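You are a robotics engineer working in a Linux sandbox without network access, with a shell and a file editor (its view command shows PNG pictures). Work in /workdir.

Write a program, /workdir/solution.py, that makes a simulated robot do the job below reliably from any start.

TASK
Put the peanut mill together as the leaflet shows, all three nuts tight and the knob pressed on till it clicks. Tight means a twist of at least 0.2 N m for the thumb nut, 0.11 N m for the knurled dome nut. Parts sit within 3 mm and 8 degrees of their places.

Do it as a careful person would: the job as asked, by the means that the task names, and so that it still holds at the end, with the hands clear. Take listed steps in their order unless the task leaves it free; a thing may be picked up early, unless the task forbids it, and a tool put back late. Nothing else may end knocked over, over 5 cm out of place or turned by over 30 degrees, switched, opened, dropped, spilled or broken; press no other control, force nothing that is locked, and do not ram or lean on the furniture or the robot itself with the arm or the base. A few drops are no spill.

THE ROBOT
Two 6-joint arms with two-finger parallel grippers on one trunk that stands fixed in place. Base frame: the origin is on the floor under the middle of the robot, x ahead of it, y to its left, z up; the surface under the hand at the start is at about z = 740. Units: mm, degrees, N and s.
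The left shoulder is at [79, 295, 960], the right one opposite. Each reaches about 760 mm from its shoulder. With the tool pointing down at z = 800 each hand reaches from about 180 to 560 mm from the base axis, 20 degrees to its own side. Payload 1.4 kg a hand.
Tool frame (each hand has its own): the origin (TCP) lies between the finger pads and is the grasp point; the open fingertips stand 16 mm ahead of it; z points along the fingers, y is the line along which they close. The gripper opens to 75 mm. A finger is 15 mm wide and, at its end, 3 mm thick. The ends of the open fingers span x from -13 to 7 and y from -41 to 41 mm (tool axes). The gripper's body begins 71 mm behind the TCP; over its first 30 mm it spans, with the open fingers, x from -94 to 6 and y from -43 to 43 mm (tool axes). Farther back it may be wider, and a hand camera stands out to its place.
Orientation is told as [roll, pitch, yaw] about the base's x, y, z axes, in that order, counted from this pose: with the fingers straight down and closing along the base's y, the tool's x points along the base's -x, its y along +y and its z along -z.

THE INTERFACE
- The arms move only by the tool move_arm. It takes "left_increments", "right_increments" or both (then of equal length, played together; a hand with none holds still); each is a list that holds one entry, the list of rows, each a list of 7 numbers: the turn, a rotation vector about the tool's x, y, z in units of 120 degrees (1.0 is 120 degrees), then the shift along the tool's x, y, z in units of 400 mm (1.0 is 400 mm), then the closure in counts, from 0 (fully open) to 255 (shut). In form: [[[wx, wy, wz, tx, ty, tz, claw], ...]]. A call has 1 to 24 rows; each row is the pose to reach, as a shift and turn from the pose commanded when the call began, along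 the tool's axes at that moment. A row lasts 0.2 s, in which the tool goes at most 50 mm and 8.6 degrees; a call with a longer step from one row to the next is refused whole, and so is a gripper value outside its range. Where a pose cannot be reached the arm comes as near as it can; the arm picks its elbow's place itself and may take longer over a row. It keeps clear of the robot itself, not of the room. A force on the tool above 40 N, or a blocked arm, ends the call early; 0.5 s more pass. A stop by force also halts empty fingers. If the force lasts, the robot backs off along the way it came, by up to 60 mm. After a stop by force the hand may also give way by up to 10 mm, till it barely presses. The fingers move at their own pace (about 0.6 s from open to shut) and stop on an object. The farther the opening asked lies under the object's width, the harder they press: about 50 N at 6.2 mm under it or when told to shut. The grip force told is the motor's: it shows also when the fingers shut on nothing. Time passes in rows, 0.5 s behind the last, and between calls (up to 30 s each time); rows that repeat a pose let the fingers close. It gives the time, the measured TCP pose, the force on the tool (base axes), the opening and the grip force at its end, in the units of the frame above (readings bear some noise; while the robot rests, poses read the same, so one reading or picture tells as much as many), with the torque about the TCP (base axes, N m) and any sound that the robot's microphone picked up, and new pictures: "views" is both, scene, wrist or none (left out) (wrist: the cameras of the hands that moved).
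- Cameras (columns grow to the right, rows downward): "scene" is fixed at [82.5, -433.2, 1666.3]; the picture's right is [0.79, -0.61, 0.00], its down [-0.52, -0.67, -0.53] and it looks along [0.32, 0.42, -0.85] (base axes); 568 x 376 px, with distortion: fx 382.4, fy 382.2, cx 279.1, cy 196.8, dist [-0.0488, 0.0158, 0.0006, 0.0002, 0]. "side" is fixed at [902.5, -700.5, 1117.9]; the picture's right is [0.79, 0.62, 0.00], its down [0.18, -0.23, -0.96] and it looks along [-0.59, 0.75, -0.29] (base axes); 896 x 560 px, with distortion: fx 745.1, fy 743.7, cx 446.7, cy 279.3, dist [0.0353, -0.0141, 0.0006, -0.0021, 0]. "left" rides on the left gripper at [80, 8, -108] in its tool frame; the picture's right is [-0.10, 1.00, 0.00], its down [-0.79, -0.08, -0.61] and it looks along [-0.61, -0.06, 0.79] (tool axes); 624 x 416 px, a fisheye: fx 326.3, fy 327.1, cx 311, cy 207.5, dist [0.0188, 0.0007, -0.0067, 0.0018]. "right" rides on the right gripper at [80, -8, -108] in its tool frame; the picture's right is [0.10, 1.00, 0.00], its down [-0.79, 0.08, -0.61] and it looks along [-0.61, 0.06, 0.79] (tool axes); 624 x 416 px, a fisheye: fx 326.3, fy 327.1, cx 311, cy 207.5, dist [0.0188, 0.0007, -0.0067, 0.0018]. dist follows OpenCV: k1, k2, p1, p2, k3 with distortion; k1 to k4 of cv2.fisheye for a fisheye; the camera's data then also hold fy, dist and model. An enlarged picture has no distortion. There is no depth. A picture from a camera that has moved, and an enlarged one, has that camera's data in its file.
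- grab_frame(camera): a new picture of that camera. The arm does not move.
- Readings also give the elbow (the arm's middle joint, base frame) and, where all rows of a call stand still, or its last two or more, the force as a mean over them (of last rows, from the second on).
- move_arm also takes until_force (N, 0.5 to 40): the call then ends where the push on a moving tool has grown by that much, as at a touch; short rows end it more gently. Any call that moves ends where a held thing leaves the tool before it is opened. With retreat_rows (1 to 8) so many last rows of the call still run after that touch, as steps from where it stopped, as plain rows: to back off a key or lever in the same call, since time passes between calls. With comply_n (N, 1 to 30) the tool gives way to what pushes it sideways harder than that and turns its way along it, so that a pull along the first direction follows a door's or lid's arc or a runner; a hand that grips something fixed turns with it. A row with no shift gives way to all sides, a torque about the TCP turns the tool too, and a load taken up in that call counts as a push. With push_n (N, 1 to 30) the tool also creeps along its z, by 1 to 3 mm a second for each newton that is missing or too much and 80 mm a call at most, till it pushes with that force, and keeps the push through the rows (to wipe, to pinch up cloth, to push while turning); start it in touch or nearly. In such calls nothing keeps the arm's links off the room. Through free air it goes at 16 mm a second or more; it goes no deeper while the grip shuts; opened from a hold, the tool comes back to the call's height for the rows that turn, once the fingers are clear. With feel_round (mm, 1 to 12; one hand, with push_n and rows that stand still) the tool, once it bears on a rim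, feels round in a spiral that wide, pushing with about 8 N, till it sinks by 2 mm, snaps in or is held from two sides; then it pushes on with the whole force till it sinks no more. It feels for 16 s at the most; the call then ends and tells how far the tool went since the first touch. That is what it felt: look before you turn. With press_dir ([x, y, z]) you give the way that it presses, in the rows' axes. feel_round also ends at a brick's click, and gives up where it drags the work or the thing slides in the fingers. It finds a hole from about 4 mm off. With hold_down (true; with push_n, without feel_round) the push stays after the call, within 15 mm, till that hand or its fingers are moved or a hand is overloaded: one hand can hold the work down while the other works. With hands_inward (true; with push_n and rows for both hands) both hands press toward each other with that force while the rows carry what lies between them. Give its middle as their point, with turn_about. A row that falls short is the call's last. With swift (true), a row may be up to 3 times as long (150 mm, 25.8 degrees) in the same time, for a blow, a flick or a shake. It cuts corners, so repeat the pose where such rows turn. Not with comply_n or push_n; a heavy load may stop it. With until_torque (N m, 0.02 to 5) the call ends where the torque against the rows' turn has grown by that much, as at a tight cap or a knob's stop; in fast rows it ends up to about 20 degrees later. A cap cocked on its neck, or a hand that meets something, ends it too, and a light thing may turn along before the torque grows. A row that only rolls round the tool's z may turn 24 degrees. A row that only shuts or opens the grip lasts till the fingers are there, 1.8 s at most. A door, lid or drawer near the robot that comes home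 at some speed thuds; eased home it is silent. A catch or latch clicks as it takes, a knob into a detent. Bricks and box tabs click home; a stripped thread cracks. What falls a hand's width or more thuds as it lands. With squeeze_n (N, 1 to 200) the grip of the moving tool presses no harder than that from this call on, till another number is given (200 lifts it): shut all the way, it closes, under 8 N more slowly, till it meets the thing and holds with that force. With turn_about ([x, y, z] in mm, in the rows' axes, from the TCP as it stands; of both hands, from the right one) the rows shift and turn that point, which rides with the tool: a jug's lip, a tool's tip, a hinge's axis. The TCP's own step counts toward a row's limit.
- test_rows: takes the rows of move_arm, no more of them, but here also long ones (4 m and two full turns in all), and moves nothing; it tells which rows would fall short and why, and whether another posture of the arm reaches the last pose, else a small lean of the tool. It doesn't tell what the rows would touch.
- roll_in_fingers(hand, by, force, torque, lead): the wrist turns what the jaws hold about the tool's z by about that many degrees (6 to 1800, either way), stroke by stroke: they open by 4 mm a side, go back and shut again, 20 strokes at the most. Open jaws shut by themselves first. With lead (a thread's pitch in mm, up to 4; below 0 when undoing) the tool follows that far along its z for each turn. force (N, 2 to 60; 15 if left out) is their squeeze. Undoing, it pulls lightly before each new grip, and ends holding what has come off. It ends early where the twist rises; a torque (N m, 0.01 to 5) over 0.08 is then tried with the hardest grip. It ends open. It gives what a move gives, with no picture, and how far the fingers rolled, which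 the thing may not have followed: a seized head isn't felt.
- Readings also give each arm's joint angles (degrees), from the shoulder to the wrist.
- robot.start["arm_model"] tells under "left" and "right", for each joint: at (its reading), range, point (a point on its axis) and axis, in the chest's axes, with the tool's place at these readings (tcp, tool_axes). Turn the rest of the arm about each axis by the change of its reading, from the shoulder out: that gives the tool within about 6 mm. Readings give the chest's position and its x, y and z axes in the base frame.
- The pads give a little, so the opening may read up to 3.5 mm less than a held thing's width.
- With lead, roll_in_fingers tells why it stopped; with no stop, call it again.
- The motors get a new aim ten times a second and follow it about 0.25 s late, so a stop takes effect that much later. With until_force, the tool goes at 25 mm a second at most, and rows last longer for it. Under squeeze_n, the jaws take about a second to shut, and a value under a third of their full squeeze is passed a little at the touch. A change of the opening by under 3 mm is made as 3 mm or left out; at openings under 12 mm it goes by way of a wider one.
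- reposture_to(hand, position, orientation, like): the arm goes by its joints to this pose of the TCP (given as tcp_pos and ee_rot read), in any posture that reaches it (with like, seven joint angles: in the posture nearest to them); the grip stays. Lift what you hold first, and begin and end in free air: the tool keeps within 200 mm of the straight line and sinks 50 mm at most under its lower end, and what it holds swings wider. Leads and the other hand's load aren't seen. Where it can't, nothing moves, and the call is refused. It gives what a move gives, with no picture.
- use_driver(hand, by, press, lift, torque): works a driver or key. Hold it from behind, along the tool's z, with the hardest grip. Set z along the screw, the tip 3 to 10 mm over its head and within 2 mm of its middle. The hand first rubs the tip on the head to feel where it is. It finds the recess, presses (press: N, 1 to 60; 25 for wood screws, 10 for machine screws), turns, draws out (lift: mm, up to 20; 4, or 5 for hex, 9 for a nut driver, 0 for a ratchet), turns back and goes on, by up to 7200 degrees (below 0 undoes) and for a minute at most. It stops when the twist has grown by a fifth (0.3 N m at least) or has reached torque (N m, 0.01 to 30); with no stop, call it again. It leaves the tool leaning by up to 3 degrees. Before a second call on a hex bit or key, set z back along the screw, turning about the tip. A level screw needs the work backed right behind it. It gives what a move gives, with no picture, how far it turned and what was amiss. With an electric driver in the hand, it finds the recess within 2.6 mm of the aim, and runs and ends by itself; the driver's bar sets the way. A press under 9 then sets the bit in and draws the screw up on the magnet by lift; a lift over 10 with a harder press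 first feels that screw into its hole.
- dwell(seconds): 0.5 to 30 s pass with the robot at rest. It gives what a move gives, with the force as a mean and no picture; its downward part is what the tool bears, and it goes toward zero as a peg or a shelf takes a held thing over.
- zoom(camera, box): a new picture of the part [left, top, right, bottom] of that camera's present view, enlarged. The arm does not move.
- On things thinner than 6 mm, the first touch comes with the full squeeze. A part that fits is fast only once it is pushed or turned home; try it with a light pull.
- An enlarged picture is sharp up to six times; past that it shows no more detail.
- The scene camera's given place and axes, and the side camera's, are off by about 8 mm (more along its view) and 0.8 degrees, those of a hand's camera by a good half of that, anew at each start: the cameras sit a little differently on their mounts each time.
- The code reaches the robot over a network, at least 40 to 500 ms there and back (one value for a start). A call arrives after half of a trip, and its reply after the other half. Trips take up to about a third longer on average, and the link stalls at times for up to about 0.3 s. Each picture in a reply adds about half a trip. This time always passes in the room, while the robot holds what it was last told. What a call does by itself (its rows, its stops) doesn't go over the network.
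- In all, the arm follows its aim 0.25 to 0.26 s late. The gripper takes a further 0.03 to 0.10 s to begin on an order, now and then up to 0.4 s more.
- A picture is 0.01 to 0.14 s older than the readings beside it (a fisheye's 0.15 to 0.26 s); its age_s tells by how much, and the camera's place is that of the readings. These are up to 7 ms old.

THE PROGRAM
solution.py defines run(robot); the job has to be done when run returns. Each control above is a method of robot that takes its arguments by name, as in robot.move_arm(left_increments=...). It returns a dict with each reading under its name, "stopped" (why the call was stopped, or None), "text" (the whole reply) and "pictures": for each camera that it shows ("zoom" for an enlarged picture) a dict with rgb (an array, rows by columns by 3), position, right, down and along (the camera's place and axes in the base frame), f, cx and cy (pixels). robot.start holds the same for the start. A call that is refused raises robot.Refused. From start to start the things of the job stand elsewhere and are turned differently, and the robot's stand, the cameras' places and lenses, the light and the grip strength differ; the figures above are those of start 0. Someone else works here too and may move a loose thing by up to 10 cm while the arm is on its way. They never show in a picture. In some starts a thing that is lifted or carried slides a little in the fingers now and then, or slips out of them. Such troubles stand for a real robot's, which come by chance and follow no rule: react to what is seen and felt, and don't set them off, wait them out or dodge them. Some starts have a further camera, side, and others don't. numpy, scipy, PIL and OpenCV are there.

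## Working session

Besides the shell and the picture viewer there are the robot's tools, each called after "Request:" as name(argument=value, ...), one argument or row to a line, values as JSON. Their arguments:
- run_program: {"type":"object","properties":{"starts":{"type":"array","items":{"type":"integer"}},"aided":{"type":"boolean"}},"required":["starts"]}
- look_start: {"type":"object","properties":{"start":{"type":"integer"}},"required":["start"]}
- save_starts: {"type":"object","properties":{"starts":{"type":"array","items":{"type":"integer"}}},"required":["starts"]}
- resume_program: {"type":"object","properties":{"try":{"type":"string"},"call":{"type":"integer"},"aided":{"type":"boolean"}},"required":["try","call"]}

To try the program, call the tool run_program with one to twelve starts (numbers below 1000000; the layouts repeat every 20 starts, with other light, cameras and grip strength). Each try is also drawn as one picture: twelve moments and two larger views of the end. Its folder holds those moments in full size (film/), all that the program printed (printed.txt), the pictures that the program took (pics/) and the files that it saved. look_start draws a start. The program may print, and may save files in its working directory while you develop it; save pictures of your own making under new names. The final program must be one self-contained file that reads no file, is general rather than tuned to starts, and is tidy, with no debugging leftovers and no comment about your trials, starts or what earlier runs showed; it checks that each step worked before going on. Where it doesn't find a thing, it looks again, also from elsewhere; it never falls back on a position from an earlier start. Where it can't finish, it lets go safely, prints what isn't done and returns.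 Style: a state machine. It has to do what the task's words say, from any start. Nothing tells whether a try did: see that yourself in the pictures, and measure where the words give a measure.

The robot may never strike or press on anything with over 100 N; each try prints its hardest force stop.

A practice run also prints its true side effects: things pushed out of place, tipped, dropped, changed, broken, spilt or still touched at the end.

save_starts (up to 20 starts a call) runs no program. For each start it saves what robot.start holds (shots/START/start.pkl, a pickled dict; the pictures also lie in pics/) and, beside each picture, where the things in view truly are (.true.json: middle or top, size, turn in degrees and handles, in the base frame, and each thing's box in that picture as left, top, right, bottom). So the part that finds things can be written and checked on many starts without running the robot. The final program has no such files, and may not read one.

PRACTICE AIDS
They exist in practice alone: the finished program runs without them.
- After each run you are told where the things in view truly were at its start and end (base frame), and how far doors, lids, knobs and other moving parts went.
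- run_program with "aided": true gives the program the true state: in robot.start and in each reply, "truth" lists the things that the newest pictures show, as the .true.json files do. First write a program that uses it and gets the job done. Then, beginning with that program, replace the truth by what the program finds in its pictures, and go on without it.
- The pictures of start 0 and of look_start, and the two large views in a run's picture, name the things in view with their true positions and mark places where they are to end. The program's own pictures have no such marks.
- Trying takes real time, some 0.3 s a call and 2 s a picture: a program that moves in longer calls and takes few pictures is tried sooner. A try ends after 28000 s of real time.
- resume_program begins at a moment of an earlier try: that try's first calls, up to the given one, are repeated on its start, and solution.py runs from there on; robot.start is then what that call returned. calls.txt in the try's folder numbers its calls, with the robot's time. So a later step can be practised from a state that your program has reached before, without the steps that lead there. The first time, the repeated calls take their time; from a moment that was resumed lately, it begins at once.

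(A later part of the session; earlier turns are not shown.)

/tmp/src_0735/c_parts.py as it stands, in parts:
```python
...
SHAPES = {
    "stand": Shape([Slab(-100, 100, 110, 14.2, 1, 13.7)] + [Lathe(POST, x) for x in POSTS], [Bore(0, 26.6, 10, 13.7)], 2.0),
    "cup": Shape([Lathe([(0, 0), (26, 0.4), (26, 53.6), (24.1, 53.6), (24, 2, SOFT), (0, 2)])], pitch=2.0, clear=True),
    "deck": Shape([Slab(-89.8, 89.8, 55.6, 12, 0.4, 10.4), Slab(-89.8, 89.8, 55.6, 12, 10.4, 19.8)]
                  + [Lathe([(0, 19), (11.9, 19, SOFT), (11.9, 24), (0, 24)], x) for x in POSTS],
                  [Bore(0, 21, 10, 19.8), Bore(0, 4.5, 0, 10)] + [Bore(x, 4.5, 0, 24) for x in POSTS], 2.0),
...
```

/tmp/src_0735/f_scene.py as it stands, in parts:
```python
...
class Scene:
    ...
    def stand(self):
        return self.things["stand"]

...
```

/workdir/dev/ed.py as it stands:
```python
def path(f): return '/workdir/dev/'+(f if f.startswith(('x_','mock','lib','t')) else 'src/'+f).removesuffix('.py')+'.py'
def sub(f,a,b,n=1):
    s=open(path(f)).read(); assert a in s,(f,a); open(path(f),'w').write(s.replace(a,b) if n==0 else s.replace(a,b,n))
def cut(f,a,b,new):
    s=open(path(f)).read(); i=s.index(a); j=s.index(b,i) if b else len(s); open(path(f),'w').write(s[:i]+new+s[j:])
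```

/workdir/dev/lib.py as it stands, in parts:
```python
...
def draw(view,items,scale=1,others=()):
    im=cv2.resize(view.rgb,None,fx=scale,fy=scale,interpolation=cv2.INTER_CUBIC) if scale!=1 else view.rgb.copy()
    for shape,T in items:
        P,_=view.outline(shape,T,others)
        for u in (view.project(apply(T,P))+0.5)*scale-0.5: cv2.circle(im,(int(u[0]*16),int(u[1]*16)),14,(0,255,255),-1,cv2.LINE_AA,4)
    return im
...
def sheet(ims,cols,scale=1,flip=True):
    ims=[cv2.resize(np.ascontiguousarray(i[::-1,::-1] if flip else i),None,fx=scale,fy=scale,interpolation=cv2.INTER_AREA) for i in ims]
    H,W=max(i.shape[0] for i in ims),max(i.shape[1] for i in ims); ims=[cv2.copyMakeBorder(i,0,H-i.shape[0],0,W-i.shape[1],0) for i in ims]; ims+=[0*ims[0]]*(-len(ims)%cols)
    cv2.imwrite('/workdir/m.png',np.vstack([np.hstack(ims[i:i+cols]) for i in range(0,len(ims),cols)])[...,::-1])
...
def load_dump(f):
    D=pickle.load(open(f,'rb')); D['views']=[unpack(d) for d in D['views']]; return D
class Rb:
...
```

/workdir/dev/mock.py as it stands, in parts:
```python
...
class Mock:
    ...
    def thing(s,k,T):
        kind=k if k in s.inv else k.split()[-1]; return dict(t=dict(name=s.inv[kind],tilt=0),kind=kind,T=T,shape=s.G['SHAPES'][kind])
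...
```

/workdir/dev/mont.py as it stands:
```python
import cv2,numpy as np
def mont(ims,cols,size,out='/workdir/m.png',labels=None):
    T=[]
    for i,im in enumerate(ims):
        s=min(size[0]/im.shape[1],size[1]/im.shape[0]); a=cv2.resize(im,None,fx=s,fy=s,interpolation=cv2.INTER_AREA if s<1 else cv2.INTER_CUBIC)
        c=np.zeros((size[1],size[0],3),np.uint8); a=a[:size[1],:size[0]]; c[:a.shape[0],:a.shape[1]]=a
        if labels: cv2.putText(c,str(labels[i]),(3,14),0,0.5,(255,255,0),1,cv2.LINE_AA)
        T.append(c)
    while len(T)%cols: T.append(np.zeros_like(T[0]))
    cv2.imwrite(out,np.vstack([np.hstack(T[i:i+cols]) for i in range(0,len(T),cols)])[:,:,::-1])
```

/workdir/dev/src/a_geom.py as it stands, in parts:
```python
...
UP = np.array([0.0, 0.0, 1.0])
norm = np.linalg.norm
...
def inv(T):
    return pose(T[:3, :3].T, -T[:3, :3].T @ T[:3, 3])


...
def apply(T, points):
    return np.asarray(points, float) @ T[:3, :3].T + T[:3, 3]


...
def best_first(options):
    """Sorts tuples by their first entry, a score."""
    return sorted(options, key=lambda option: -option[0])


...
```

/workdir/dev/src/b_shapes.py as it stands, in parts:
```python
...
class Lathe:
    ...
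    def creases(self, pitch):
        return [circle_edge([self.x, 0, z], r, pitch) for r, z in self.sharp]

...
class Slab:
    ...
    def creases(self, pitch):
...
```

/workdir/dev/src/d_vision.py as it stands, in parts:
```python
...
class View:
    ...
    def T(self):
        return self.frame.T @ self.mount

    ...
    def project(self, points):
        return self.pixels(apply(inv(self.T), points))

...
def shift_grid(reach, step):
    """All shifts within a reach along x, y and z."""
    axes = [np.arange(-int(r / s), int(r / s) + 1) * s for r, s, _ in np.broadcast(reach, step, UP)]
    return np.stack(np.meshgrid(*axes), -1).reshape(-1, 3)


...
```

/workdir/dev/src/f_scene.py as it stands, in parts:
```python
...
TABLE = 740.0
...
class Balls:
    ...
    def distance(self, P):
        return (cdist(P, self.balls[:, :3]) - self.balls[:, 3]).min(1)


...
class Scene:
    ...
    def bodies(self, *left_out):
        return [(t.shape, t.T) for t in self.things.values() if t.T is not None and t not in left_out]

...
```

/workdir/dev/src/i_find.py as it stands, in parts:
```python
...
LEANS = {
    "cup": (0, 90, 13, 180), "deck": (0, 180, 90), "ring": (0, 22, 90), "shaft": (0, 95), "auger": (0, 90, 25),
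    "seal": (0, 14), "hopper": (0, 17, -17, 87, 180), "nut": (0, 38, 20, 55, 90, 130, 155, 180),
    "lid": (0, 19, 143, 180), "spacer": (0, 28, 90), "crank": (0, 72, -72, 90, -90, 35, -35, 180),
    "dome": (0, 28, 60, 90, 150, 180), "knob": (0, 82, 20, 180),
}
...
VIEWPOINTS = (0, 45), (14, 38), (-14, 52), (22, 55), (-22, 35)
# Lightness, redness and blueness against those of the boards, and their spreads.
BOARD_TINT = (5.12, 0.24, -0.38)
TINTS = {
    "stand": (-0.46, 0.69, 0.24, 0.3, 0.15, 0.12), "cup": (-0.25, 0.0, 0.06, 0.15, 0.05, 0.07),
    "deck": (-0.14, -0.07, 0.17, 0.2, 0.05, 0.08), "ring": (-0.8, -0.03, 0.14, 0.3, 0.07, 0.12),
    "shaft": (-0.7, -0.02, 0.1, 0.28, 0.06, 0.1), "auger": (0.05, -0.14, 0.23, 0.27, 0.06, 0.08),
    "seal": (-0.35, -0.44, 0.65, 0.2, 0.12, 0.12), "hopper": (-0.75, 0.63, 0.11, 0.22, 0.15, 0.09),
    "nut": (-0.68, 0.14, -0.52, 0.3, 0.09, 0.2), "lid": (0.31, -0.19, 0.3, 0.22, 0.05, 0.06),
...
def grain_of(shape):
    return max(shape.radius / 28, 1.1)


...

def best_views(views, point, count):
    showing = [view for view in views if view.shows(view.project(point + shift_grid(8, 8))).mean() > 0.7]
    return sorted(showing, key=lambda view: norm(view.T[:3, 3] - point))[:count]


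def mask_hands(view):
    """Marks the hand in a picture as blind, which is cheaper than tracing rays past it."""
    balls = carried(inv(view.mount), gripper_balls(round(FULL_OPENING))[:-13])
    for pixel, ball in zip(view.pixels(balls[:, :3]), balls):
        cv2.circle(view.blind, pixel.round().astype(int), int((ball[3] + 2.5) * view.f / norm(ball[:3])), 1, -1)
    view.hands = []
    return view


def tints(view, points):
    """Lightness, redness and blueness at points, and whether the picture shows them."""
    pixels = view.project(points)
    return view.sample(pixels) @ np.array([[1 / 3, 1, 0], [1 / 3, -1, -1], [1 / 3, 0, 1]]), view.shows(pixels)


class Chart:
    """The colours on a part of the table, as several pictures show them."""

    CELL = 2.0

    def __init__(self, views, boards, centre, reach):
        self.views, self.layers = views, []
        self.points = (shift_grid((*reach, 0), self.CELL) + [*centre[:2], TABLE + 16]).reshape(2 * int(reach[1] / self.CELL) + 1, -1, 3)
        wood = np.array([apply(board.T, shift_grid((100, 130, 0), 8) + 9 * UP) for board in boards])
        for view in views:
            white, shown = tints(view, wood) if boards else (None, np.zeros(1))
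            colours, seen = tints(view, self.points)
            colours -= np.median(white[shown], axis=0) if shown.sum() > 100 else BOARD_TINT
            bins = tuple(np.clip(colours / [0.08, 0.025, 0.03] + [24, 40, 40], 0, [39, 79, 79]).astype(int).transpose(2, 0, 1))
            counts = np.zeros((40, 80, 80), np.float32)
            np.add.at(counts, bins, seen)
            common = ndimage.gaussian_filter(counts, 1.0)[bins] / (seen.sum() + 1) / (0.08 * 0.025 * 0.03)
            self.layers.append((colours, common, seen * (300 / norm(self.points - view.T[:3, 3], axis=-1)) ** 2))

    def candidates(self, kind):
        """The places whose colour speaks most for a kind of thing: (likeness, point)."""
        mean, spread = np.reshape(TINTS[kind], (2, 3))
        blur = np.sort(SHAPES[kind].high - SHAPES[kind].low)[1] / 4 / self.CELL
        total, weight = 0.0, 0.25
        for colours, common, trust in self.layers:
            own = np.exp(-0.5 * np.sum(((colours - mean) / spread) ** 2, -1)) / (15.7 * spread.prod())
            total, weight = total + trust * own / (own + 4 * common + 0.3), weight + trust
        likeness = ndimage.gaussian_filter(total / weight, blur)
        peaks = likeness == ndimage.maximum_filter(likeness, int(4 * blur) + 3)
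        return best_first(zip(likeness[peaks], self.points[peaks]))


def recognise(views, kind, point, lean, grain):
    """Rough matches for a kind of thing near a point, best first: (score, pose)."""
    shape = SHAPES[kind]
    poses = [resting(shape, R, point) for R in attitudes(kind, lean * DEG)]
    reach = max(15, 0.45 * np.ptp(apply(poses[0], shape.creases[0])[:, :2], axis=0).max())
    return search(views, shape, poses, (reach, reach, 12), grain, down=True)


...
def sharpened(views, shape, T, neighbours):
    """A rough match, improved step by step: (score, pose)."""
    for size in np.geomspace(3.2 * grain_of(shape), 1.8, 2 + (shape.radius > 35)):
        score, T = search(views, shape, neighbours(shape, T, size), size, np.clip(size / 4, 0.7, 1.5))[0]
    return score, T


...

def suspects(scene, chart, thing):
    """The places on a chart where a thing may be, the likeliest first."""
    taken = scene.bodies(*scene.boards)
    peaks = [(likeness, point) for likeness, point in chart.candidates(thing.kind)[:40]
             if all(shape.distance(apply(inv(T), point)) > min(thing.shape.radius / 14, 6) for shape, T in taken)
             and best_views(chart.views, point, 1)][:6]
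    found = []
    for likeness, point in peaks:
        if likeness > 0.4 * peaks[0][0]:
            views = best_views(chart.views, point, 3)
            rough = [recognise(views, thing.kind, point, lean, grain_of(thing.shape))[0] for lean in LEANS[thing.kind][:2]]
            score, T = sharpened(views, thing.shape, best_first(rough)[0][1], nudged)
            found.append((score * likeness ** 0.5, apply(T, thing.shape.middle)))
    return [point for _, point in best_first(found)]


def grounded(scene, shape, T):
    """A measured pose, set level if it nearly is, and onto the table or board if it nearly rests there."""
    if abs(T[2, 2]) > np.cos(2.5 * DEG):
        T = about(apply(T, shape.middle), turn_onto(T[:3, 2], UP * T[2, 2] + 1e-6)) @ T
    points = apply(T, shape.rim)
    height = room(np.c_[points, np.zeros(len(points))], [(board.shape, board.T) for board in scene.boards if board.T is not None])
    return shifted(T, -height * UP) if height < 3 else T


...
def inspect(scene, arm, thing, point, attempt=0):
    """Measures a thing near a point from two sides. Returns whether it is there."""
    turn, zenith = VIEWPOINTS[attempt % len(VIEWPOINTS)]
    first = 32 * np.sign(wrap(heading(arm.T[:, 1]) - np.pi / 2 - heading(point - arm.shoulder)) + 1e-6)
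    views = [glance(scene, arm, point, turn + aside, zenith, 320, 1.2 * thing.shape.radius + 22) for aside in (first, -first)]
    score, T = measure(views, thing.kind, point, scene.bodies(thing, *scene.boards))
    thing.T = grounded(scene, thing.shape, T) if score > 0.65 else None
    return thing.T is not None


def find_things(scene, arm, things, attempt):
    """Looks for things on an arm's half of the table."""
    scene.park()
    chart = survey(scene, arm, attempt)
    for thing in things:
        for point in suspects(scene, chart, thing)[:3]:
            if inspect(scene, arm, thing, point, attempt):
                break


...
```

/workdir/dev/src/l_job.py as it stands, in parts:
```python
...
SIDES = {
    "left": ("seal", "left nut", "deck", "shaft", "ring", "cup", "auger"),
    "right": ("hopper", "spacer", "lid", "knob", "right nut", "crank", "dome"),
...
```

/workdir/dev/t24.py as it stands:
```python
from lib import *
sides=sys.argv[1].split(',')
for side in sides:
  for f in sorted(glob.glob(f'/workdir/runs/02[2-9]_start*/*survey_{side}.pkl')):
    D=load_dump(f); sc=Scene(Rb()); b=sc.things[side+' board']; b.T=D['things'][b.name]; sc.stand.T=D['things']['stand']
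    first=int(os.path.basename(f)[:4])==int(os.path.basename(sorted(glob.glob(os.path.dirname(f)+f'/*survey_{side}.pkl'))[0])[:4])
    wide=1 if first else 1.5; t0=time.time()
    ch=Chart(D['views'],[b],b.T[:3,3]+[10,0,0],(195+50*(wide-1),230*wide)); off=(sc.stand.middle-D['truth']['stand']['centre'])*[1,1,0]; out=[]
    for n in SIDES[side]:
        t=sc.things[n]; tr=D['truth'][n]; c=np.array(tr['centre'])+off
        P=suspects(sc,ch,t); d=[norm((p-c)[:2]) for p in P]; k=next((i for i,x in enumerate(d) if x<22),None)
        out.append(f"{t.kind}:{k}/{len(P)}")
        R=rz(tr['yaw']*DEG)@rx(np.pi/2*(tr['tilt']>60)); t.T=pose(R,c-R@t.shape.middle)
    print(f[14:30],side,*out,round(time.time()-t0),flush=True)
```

View /workdir/m.png

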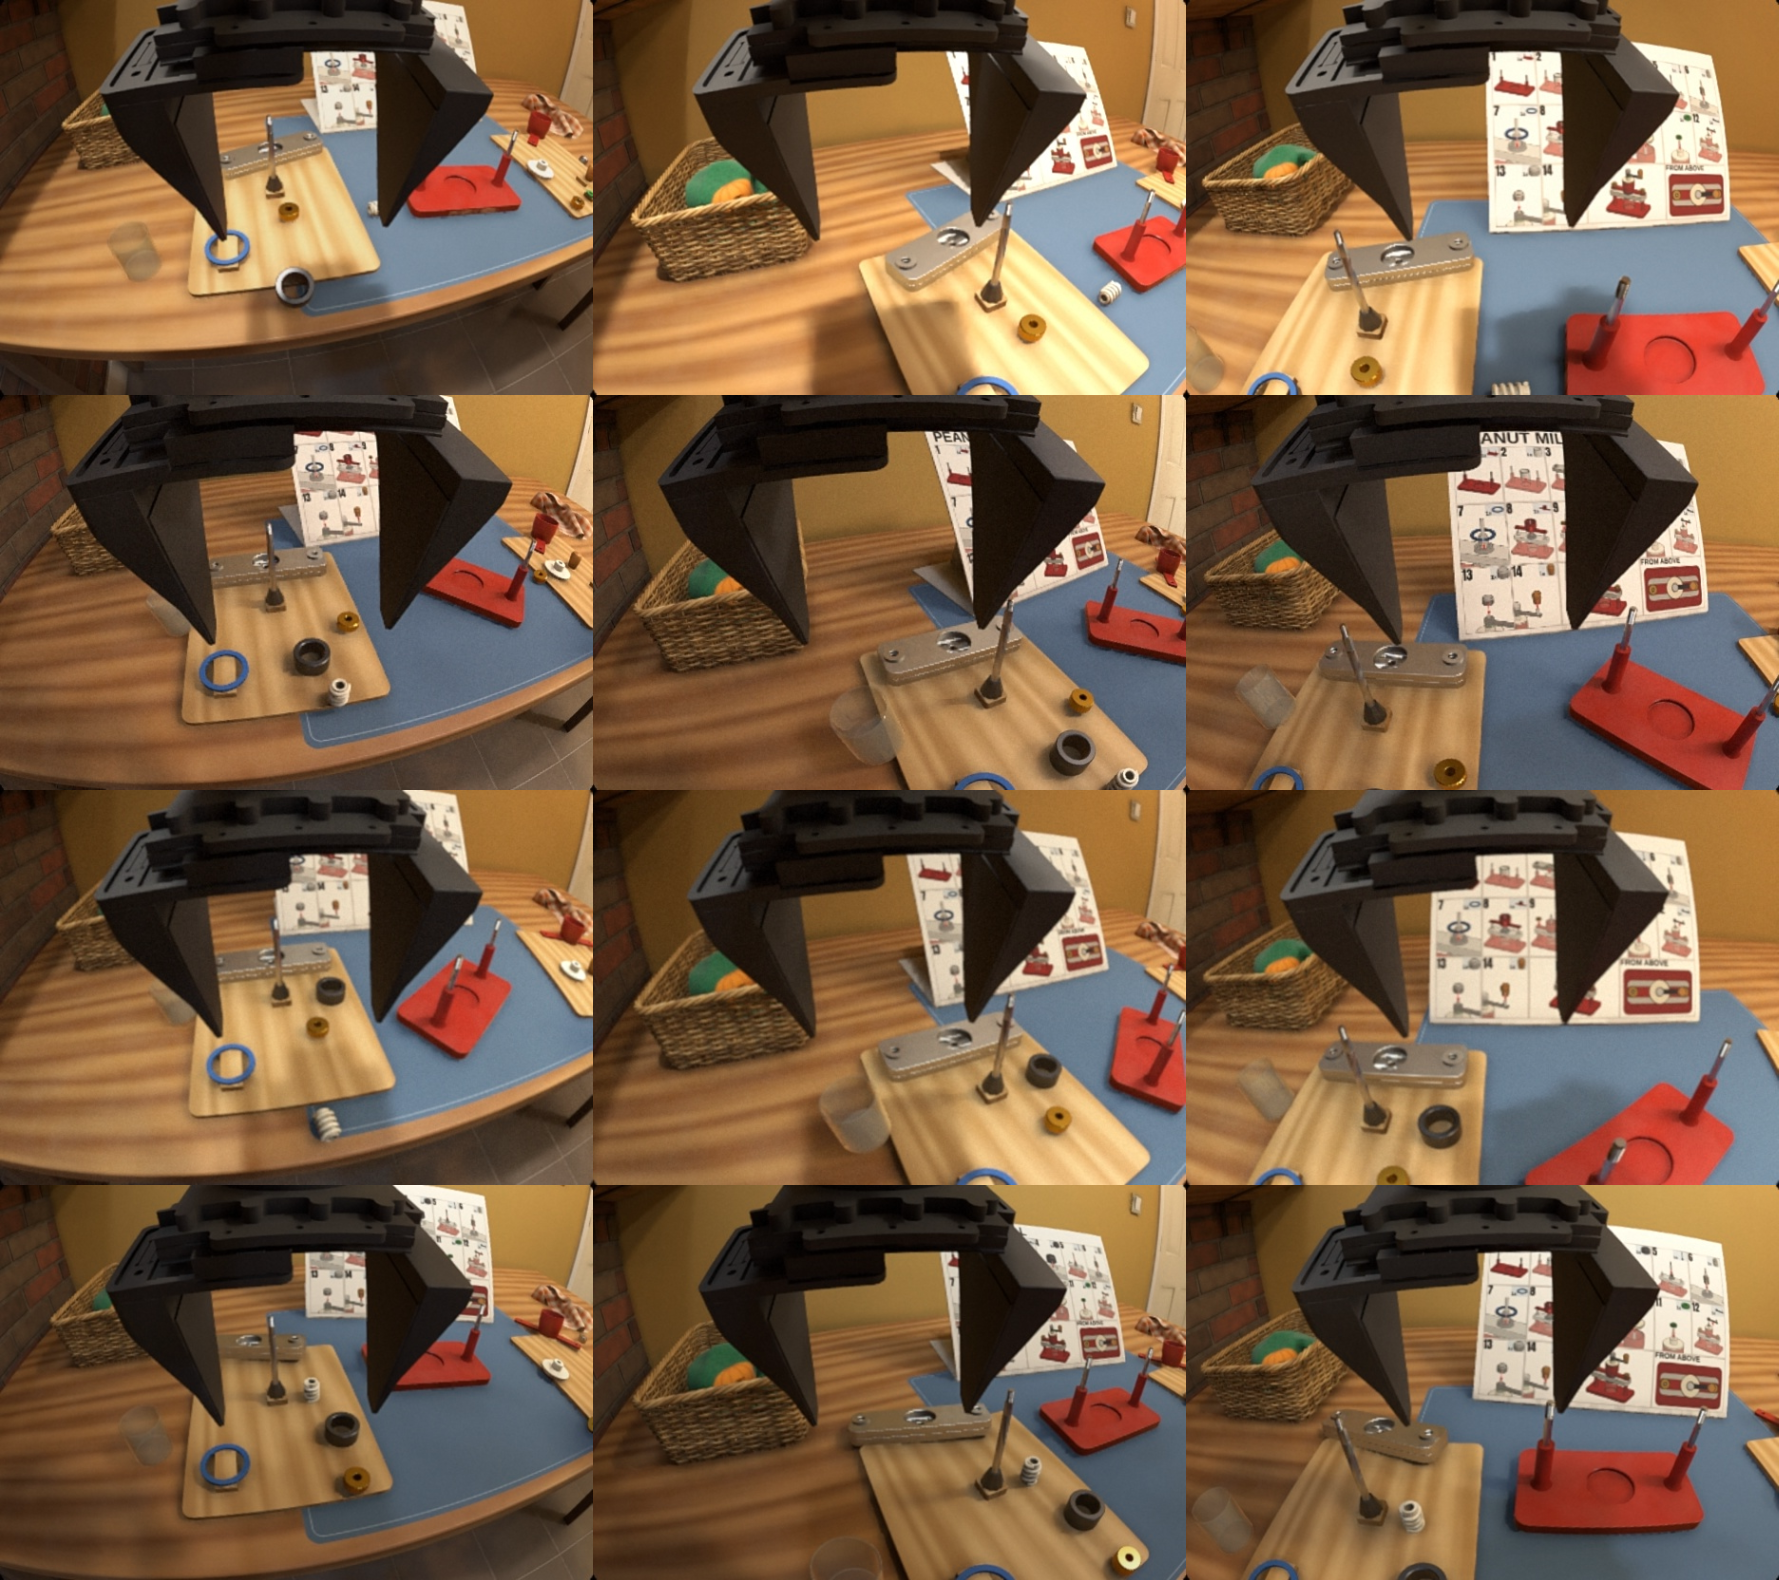

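```bash
cd /workdir/dev; python3 - <<'E'
from ed import *
cut('i_find','class Chart:','def recognise','''class Chart:
    """The colours on a part of the table, as several pictures show them."""

    CELL = 2.0
    HEIGHTS = {"shaft": 38, "cup": 28}  # at which tall things show their colours best

    def __init__(self, views, boards, centre, reach):
        self.views, self.whites = views, []
        self.points = (shift_grid((*reach, 0), self.CELL) + [*centre[:2], TABLE]).reshape(2 * int(reach[1] / self.CELL) + 1, -1, 3)
        wood = np.array([apply(board.T, shift_grid((100, 130, 0), 8) + 9 * UP) for board in boards])
        for view in views:
            white, shown = tints(view, wood) if boards else (None, np.zeros(1))
            self.whites.append(np.median(white[shown], axis=0) if shown.sum() > 100 else BOARD_TINT)

    def candidates(self, kind):
        """The places whose colour speaks most for a kind of thing: (likeness, point)."""
        mean, spread = np.reshape(TINTS[kind], (2, 3))
        points, total, weight = self.points + self.HEIGHTS.get(kind, 16) * UP, 0.0, 0.25
        for view, white in zip(self.views, self.whites):
            colours, seen = tints(view, points)
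            trust = seen * (300 / norm(points - view.T[:3, 3], axis=-1)) ** 2
            own = np.exp(-0.5 * np.sum(((colours - white - mean) / spread) ** 2, -1)) / (15.7 * spread.prod())
            total, weight = total + trust * own / (own + 4 * commonness(colours - white, seen) + 0.3), weight + trust
        blur = np.sort(SHAPES[kind].high - SHAPES[kind].low)[1] / 4 / self.CELL
        likeness = ndimage.gaussian_filter(total / weight, blur)
        peaks = likeness == ndimage.maximum_filter(likeness, int(4 * blur) + 3)
        peaks &= np.pad(np.ones(np.subtract(peaks.shape, 8), bool), 4)
        return best_first(zip(likeness[peaks], points[peaks]))


''')
sub('i_find','class Chart:','''def commonness(colours, seen):
    """How densely the colours that are seen crowd round each of them."""
    cell = np.array([0.08, 0.025, 0.03])
    bins = tuple(np.clip(colours / cell + [24, 40, 40], 0, [39, 79, 79]).astype(int).transpose(2, 0, 1))
    counts = np.zeros((40, 80, 80), np.float32)
    np.add.at(counts, bins, seen)
    return ndimage.gaussian_filter(counts, 1.0)[bins] / (seen.sum() + 1) / cell.prod()


class Chart:''')
sub('t24',"""        out.append(f"{t.kind}:{k}/{len(P)}")""","""        C=ch.candidates(t.kind); j=next((i for i,x in enumerate(C) if norm((x[1]-c)[:2])<max(20,t.shape.radius*.8*(n!='shaft'))),None)
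        if k!=0 or j!=0: out.append(f"{t.kind}:{k}/{len(P)}"+(f"[{j} {C[j][0]:.2f}/{C[0][0]:.2f} d{norm((C[j][1]-c)[:2]):.0f}]" if j is not None else '[-]'))""")
E
(python3 t24.py left > /tmp/a.txt &  python3 t24.py right > /tmp/b.txt; wait; cat /tmp/a.txt /tmp/b.txt)
```

```text
022_start40/0078 left shaft:0/2[1 0.50/0.68 d13] auger:0/4[1 0.58/0.68 d8] 21
022_start40/0222 left shaft:0/3[1 0.53/0.69 d12] auger:0/6[2 0.47/0.66 d4] 21
022_start42/0078 left shaft:None/4[1 0.36/0.40 d10] ring:0/3[1 0.28/0.29 d5] cup:0/2[1 0.29/0.30 d13] auger:None/6[1 0.49/0.50 d12] 21
022_start42/0240 left deck:0/5[2 0.28/0.36 d14] shaft:None/6[1 0.28/0.38 d11] cup:0/3[1 0.21/0.28 d18] auger:None/6[0 0.43/0.43 d13] 29
022_start49/0079 left shaft:None/4[1 0.42/0.64 d18] cup:2/6[2 0.35/0.41 d27] auger:0/6[3 0.57/0.64 d8] 29
022_start50/0079 left seal:0/2[-] shaft:None/4[1 0.45/0.60 d12] 23
022_start50/0241 left shaft:None/4[1 0.49/0.65 d12] cup:1/3[0 0.52/0.52 d3] auger:1/6[0 0.61/0.61 d5] 25
022_start52/0079 left seal:0/2[1 0.17/0.18 d19] shaft:None/3[1 0.48/0.60 d15] cup:None/6[0 0.44/0.44 d24] 24
022_start52/0241 left deck:1/6[0 0.46/0.46 d70] shaft:None/6[1 0.52/0.64 d15] cup:0/6[1 0.46/0.47 d13] 30
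022_start53/0078 left shaft:None/4[1 0.57/0.66 d10] 21
022_start59/0079 left shaft:None/5[1 0.50/0.63 d13] 23
022_start59/0235 left shaft:None/6[1 0.52/0.67 d10] auger:None/6[2 0.57/0.58 d12] 24
022_start40/0152 right crank:None/2[0 0.66/0.66 d33] dome:0/6[2 0.41/0.43 d7] 12
022_start42/0172 right 16
022_start49/0167 right dome:0/6[2 0.44/0.51 d13] 13
022_start50/0167 right dome:0/6[1 0.43/0.44 d6] 13
022_start50/0287 right dome:0/6[2 0.42/0.45 d5] 15
022_start52/0173 right dome:0/6[1 0.42/0.43 d6] 14
022_start53/0143 right crank:0/3[1 0.45/0.63 d13] 13
022_start59/0161 right dome:0/6[2 0.42/0.49 d10] 11
```

```bash
cd /workdir/dev; python3 - <<'E'
from ed import *
sub('i_find',"reach = max(15, 0.45 * np.ptp(apply(poses[0], shape.creases[0])[:, :2], axis=0).max())","reach = 14 + 0.3 * np.ptp(apply(poses[0], shape.creases[0])[:, :2], axis=0).max()")
E
cat > t22.py <<'E'
from lib import *
ims=[]
for n,i,k in (42,78,'auger'),(49,79,'shaft'),(52,79,'cup'),(40,152,'crank'):
    side='left' if i<100 else 'right'
    D=load_dump(f'/workdir/runs/022_start{n}/{i:04d}_survey_{side}.pkl'); sc=Scene(Rb()); b=sc.things[side+' board']; b.T=D['things'][b.name]; sc.stand.T=D['things']['stand']
    ch=Chart(D['views'],[b],b.T[:3,3]+[10,0,0],(195,230)); off=(sc.stand.middle-D['truth']['stand']['centre'])*[1,1,0]; c=D['truth'][k]['centre']+off
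    l,p=min(ch.candidates(k)[:6],key=lambda x:norm(x[1]-c)); V=best_views(ch.views,p,3); sh=SHAPES[k]
    R=[recognise(V,k,p,le,grain_of(sh))[0] for le in LEANS[k][:2]]; s,T=sharpened(V,sh,best_first(R)[0][1],nudged)
    print(k,c,p,[(round(s,2),apply(T,sh.middle)) for s,T in R],round(s,2),apply(T,sh.middle))
    for v in V:
        im=draw(v,[(sh,T)],3); u=(v.project(c)*3).astype(int); im=cv2.copyMakeBorder(im,200,200,200,200,0); ims.append(im[u[1]:u[1]+400,u[0]:u[0]+400])
    ims+=[ims[-1]*0]*(3-len(V))
sheet(ims,6,0.7)
E
python3 t22.py
```

```text
auger [558.12 130.73 750.  ] [558.31 119.01 756.  ] [(np.float32(0.2), array([555.67, 135.73, 753.22])), (np.float32(0.32), array([571.51,  96.13, 749.96]))] 0.3 [567.02  95.99 747.14]
shaft [580.54 272.02 809.  ] [562.21 273.04 778.  ] [(np.float32(0.25), array([576.07, 273.04, 800.41])), (np.float32(0.35), array([537.96, 305.96, 748.1 ]))] 0.27 [527.46 305.25 745.29]
cup [512.73 430.73 767.  ] [532.22 444.12 768.  ] [(np.float32(0.31), array([504.58, 430.31, 781.18])), (np.float32(0.34), array([534.34, 422.87, 763.84]))] 0.32 [535.46 418.9  763.3 ]
crank [ 373.24 -396.83  752.  ] [ 396.42 -405.47  756.  ] [(np.float32(0.42), array([ 395.12, -383.31,  762.58])), (np.float32(0.37), array([ 401.63, -382.01,  765.14]))] 0.39 [ 392.05 -383.31  760.74]Traceback (most recent call last):
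  File "/workdir/dev/t22.py", line 13, in <module>
    sheet(ims,6,0.7)
    ~~~~~^^^^^^^^^^^
  File "/workdir/dev/lib.py", line 39, in sheet
    ims=[cv2.resize(np.ascontiguousarray(i[::-1,::-1] if flip else i),None,fx=scale,fy=scale,interpolation=cv2.INTER_AREA) for i in ims]
         ~~~~~~~~~~^^^^^^^^^^^^^^^^^^^^^^^^^^^^^^^^^^^^^^^^^^^^^^^^^^^^^^^^^^^^^^^^^^^^^^^^^^^^^^^^^^^^^^^^^^^^^^^^^^^^^^^
cv2.error: OpenCV(4.12.0) /io/opencv/modules/imgproc/src/resize.cpp:4208: error: (-215:Assertion failed) !ssize.empty() in function 'resize'
```

View /workdir/m.png

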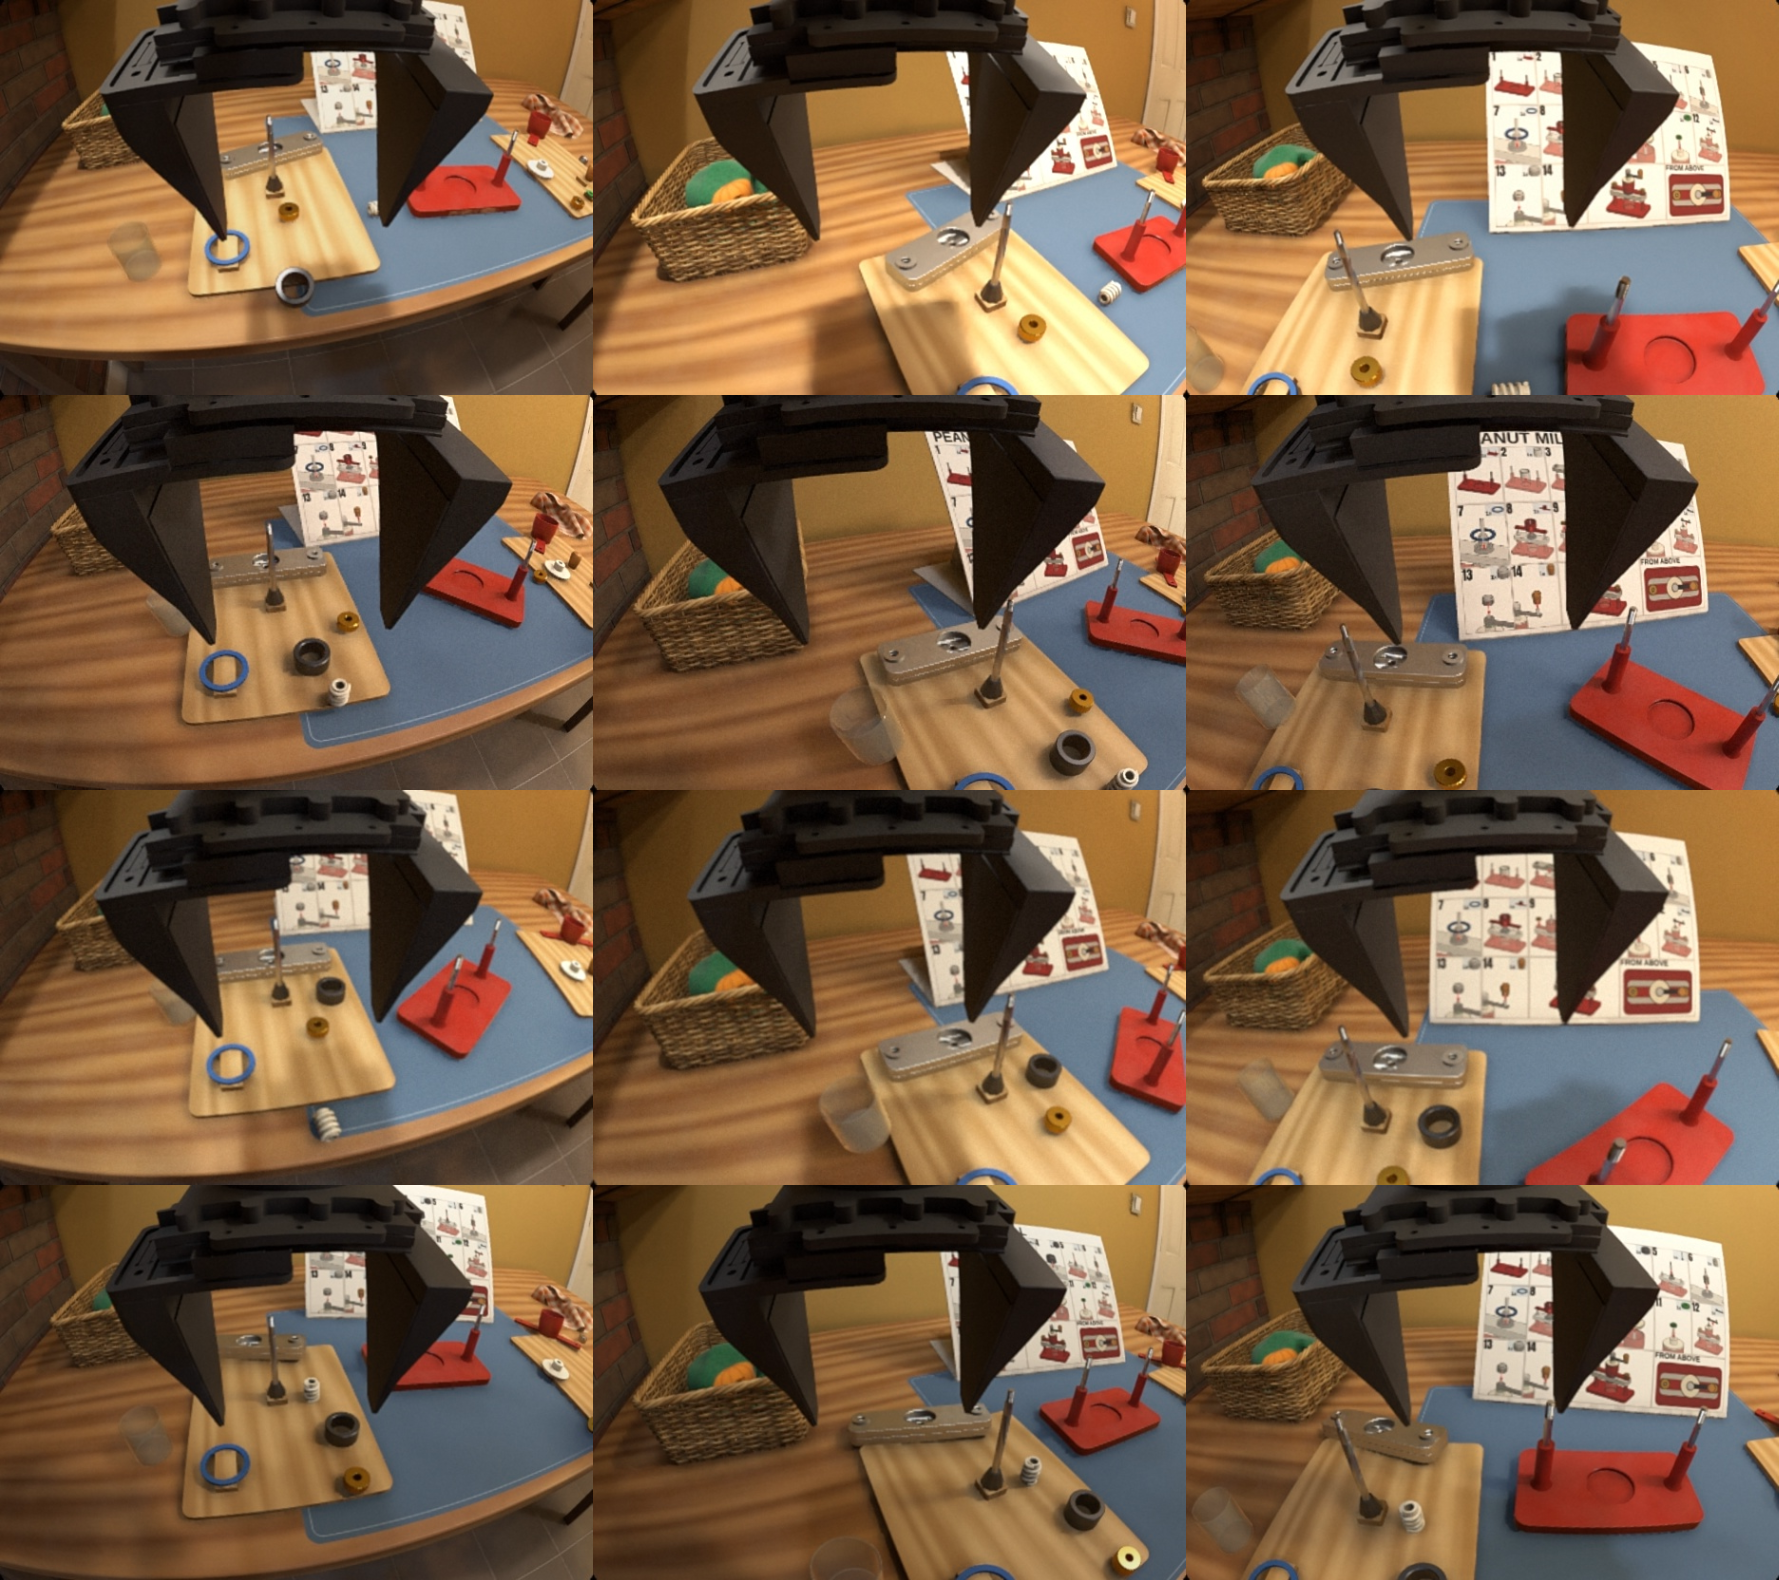

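```bash
cd /workdir/dev; python3 - <<'E'
from ed import *
cut('i_find','def suspects','def grounded','''def suspects(scene, chart, thing):
    """The free places on a chart where a thing may be, the likeliest first."""
    taken = scene.bodies(*scene.boards)
    peaks = [(likeness, point) for likeness, point in chart.candidates(thing.kind)[:40]
             if all(shape.distance(apply(inv(T), point)) > min(thing.shape.radius / 14, 6) for shape, T in taken)]
    return [point for likeness, point in peaks if likeness > 0.4 * peaks[0][0]]


''')
cut('i_find','def best_views','def mask_hands','')
sub('i_find','{"shaft": 38, "cup": 28}','{"shaft": 27, "cup": 36}')
sub('t24',"if x<22)","if x<max(20,t.shape.radius*.8*(n!='shaft')))")
sub('t24',"""if k!=0 or j!=0: out.append(f"{t.kind}:{k}/{len(P)}"+(f"[{j} {C[j][0]:.2f}/{C[0][0]:.2f} d{norm((C[j][1]-c)[:2]):.0f}]" if j is not None else '[-]'))""",
 """out.append(f"{t.kind}:{k}/{len(P)} d{d[k or 0]:.0f}"+''.join(f"({p[0]-b.T[0,3]:.0f},{p[1]-b.T[1,3]:.0f})" for p in P[:k]))""")
E
(python3 t24.py left > /tmp/a.txt &  python3 t24.py right > /tmp/b.txt; wait; cat /tmp/a.txt /tmp/b.txt)
```

```text
022_start40/0078 left seal:0/1 d22 nut:0/1 d2 deck:0/6 d67 shaft:1/2 d7(8,-74) ring:0/1 d7 cup:0/4 d5 auger:0/4 d8 1
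022_start40/0222 left seal:0/1 d19 nut:0/1 d1 deck:0/4 d70 shaft:1/4 d6(14,-74) ring:0/1 d8 cup:0/5 d11 auger:0/11 d4 2
022_start42/0078 left seal:0/1 d19 nut:0/1 d2 deck:0/2 d11 shaft:0/3 d2 ring:0/3 d5 cup:1/2 d20(60,26) auger:0/7 d12 1
022_start42/0240 left seal:0/1 d21 nut:0/1 d4 deck:2/5 d14(212,-168)(148,-74) shaft:0/7 d4 ring:0/2 d5 cup:1/3 d25(90,-68) auger:0/20 d13 2
022_start49/0079 left seal:0/1 d17 nut:0/1 d3 deck:0/6 d66 shaft:1/5 d8(-82,-34) ring:0/1 d0 cup:2/5 d20(50,46)(44,-2) auger:1/10 d8(182,-114) 1
022_start50/0079 left seal:None/2 d22(-74,78)(-76,-142) nut:0/1 d1 deck:0/3 d64 shaft:1/3 d3(16,-72) ring:0/2 d8 cup:0/4 d9 auger:0/10 d7 1
022_start50/0241 left seal:0/3 d16 nut:0/1 d1 deck:0/4 d61 shaft:1/4 d3(16,-74) ring:0/1 d8 cup:0/4 d5 auger:0/16 d5 2
022_start52/0079 left seal:1/2 d19(60,-136) nut:0/1 d1 deck:0/5 d66 shaft:1/4 d7(-58,-74) ring:0/1 d3 cup:0/5 d16 auger:0/4 d3 1
022_start52/0241 left seal:0/3 d16 nut:0/1 d2 deck:0/6 d70 shaft:1/5 d5(-56,-72) ring:0/3 d5 cup:0/7 d7 auger:0/4 d6 2
022_start53/0078 left seal:0/2 d21 nut:0/1 d1 deck:0/4 d66 shaft:1/4 d4(-64,-12) ring:0/1 d6 cup:0/4 d14 auger:0/2 d3 1
022_start59/0079 left seal:0/2 d15 nut:0/1 d4 deck:0/4 d74 shaft:1/4 d5(-6,-92) ring:0/3 d7 cup:0/3 d7 auger:0/6 d7 1
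022_start59/0235 left seal:0/2 d17 nut:0/1 d3 deck:0/4 d67 shaft:1/5 d2(-4,-92) ring:0/2 d7 cup:0/3 d6 auger:0/16 d12 2
022_start40/0152 right hopper:0/1 d23 spacer:0/1 d3 lid:0/1 d2 knob:0/2 d5 nut:0/1 d7 crank:0/2 d33 dome:2/15 d7(-78,-128)(-24,-124) 1
022_start42/0172 right hopper:0/2 d44 spacer:0/1 d3 lid:0/1 d7 knob:0/12 d9 nut:0/1 d2 crank:0/2 d30 dome:0/6 d5 1
022_start49/0167 right hopper:0/1 d5 spacer:0/1 d4 lid:0/1 d1 knob:0/3 d0 nut:0/1 d6 crank:0/2 d24 dome:1/8 d13(138,-206) 1
022_start50/0167 right hopper:0/1 d33 spacer:0/1 d5 lid:0/1 d4 knob:0/3 d7 nut:0/1 d7 crank:0/2 d22 dome:1/10 d6(-90,-92) 1
022_start50/0287 right hopper:0/1 d24 spacer:0/1 d4 lid:0/2 d3 knob:0/3 d6 nut:0/1 d6 crank:0/3 d24 dome:2/17 d5(-88,-90)(182,-254) 2
022_start52/0173 right hopper:0/1 d8 spacer:0/1 d6 lid:0/1 d7 knob:0/2 d8 nut:0/1 d7 crank:0/3 d29 dome:0/10 d6 1
022_start53/0143 right hopper:0/1 d8 spacer:0/1 d3 lid:0/1 d3 knob:0/2 d4 nut:0/1 d5 crank:1/3 d13(36,-148) dome:0/8 d2 1
022_start59/0161 right hopper:0/1 d18 spacer:0/1 d2 lid:0/1 d3 knob:0/2 d3 nut:0/2 d4 crank:0/2 d29 dome:1/10 d10(138,-206) 1
```

```bash
cd /workdir/dev; python3 - <<'E'
from ed import *
sub('i_find',"blur = np.sort(SHAPES[kind].high - SHAPES[kind].low)[1] / 4 / self.CELL","blur = np.prod((SHAPES[kind].high - SHAPES[kind].low)[:2]) ** 0.5 / 3.2 / self.CELL")
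sub('l_job','"deck", "shaft", "ring"','"deck", "ring", "shaft"')
sub('i_find',"1.2 * thing.shape.radius + 22","1.3 * thing.shape.radius + 28")
sub('i_find',"suspects(scene, chart, thing)[:3]","suspects(scene, chart, thing)[:5]")
sub('i_find',"if score > 0.65 else None","if score > SURE.get(thing.kind, 0.83) else None")
sub('i_find',"# Lightness, redness","""# The agreement that proves a thing found is less for those whose edges show poorly.
SURE = {"deck": 0.73, "auger": 0.77}
# Lightness, redness""")
E
(python3 t24.py left > /tmp/a.txt &  python3 t24.py right > /tmp/b.txt; wait; cat /tmp/a.txt /tmp/b.txt); cat t19.py; python3 t19.py | tail -30
```

```text
022_start40/0078 left seal:0/1 d14 nut:0/1 d2 deck:0/1 d22 ring:0/2 d3 shaft:1/2 d7(8,-74) cup:0/3 d5 auger:0/4 d6 1
022_start40/0222 left seal:0/1 d11 nut:0/1 d1 deck:0/1 d32 ring:0/2 d4 shaft:1/3 d6(12,-74) cup:0/3 d9 auger:0/8 d4 2
022_start42/0078 left seal:0/1 d12 nut:0/1 d2 deck:0/1 d13 ring:0/2 d5 shaft:0/2 d2 cup:1/2 d20(64,24) auger:0/3 d10 1
022_start42/0240 left seal:0/1 d15 nut:0/1 d3 deck:0/2 d51 ring:0/1 d6 shaft:1/2 d4(122,-20) cup:2/4 d26(90,-64)(68,8) auger:0/20 d13 2
022_start49/0079 left seal:0/1 d8 nut:0/1 d3 deck:0/1 d26 ring:0/2 d3 shaft:1/3 d8(-82,-34) cup:1/4 d18(52,46) auger:1/8 d9(182,-114) 2
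022_start50/0079 left seal:0/2 d9 nut:0/1 d1 deck:0/1 d36 ring:0/2 d6 shaft:1/2 d3(14,-72) cup:0/2 d5 auger:0/7 d6 2
022_start50/0241 left seal:0/2 d5 nut:0/1 d2 deck:0/1 d34 ring:0/2 d6 shaft:1/3 d3(14,-72) cup:0/3 d3 auger:0/16 d4 2
022_start52/0079 left seal:0/2 d9 nut:0/1 d1 deck:0/3 d36 ring:0/2 d1 shaft:1/3 d7(-60,-72) cup:0/4 d15 auger:0/3 d2 2
022_start52/0241 left seal:0/3 d7 nut:0/1 d2 deck:0/2 d36 ring:0/4 d2 shaft:1/5 d5(-58,-70) cup:1/6 d4(126,74) auger:0/4 d4 2
022_start53/0078 left seal:0/1 d11 nut:0/1 d1 deck:0/2 d42 ring:0/2 d4 shaft:1/4 d4(-64,-12) cup:0/4 d11 auger:0/1 d3 2
022_start59/0079 left seal:0/1 d10 nut:0/1 d4 deck:0/2 d42 ring:0/2 d5 shaft:1/4 d5(-6,-90) cup:0/2 d8 auger:0/2 d6 2
022_start59/0235 left seal:0/1 d8 nut:0/1 d3 deck:0/1 d43 ring:0/2 d5 shaft:1/4 d2(-6,-90) cup:0/3 d6 auger:0/13 d10 2
022_start40/0152 right hopper:0/1 d21 spacer:0/1 d3 lid:0/1 d2 knob:0/2 d4 nut:0/1 d7 crank:0/1 d28 dome:2/12 d1(-26,-122)(-76,-126) 1
022_start42/0172 right hopper:0/1 d37 spacer:0/1 d3 lid:0/1 d5 knob:0/8 d6 nut:0/1 d2 crank:0/1 d24 dome:0/5 d5 1
022_start49/0167 right hopper:0/1 d25 spacer:0/1 d4 lid:0/1 d1 knob:0/2 d2 nut:0/2 d6 crank:0/1 d24 dome:1/8 d12(138,-204) 2
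022_start50/0167 right hopper:0/1 d8 spacer:0/1 d3 lid:0/1 d4 knob:0/3 d5 nut:0/1 d7 crank:0/1 d16 dome:0/9 d5 1
022_start50/0287 right hopper:0/1 d4 spacer:0/1 d3 lid:0/2 d3 knob:0/3 d6 nut:0/1 d6 crank:0/2 d18 dome:2/17 d6(182,-254)(-88,-92) 2
from lib import *
cv2.setNumThreads(1)
for n in SURVEYS:
    D=load_survey(n); out=[]; t0=time.time()
    for h in('left','right'):
        s,T=spot_stand(mask_hands(D['first',h])); G=D['stand']
        out.append(f"{s:.2f} {(T-G)[:2,3].round()} {wrap(heading(T[:,0])-heading(G[:,0]),np.pi)/DEG:.0f}")
    print(n,round(time.time()-t0),*out)
20 0 0.52 [ 13. -22.] 3 0.47 [23. 17.] 3
22 0 0.54 [15. -3.] 1 0.41 [38. 16.] -6
23 0 0.54 [-15. -17.] -2 0.28 [ -3. -11.] 4
25 0 0.45 [ 14. -23.] -3 0.49 [9. 5.] -3
27 0 0.51 [-31.  -1.] 3 0.37 [-56. -41.] -3
28 0 0.39 [-28.  46.] -4 0.44 [-29.  -9.] -4
29 0 0.51 [  9. -20.] -1 0.49 [-16. -30.] -1
30 0 0.44 [-10.  16.] 1 0.46 [ 2. 26.] 1
32 0 0.54 [ 9. -8.] -7 0.39 [56. 22.] -1
33 0 0.45 [ 32. -21.] -3 0.52 [23. 13.] 3
38 0 0.33 [-47.  41.] -1 0.46 [11. -0.] -7
39 0 0.54 [17. -9.] -0 0.47 [-5. 17.] -0Traceback (most recent call last):
  File "/workdir/dev/t24.py", line 13, in <module>
    out.append(f"{t.kind}:{k}/{len(P)} d{d[k or 0]:.0f}"+''.join(f"({p[0]-b.T[0,3]:.0f},{p[1]-b.T[1,3]:.0f})" for p in P[:k]))
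                                         ~^^^^^^^^
IndexError: list index out of range
```

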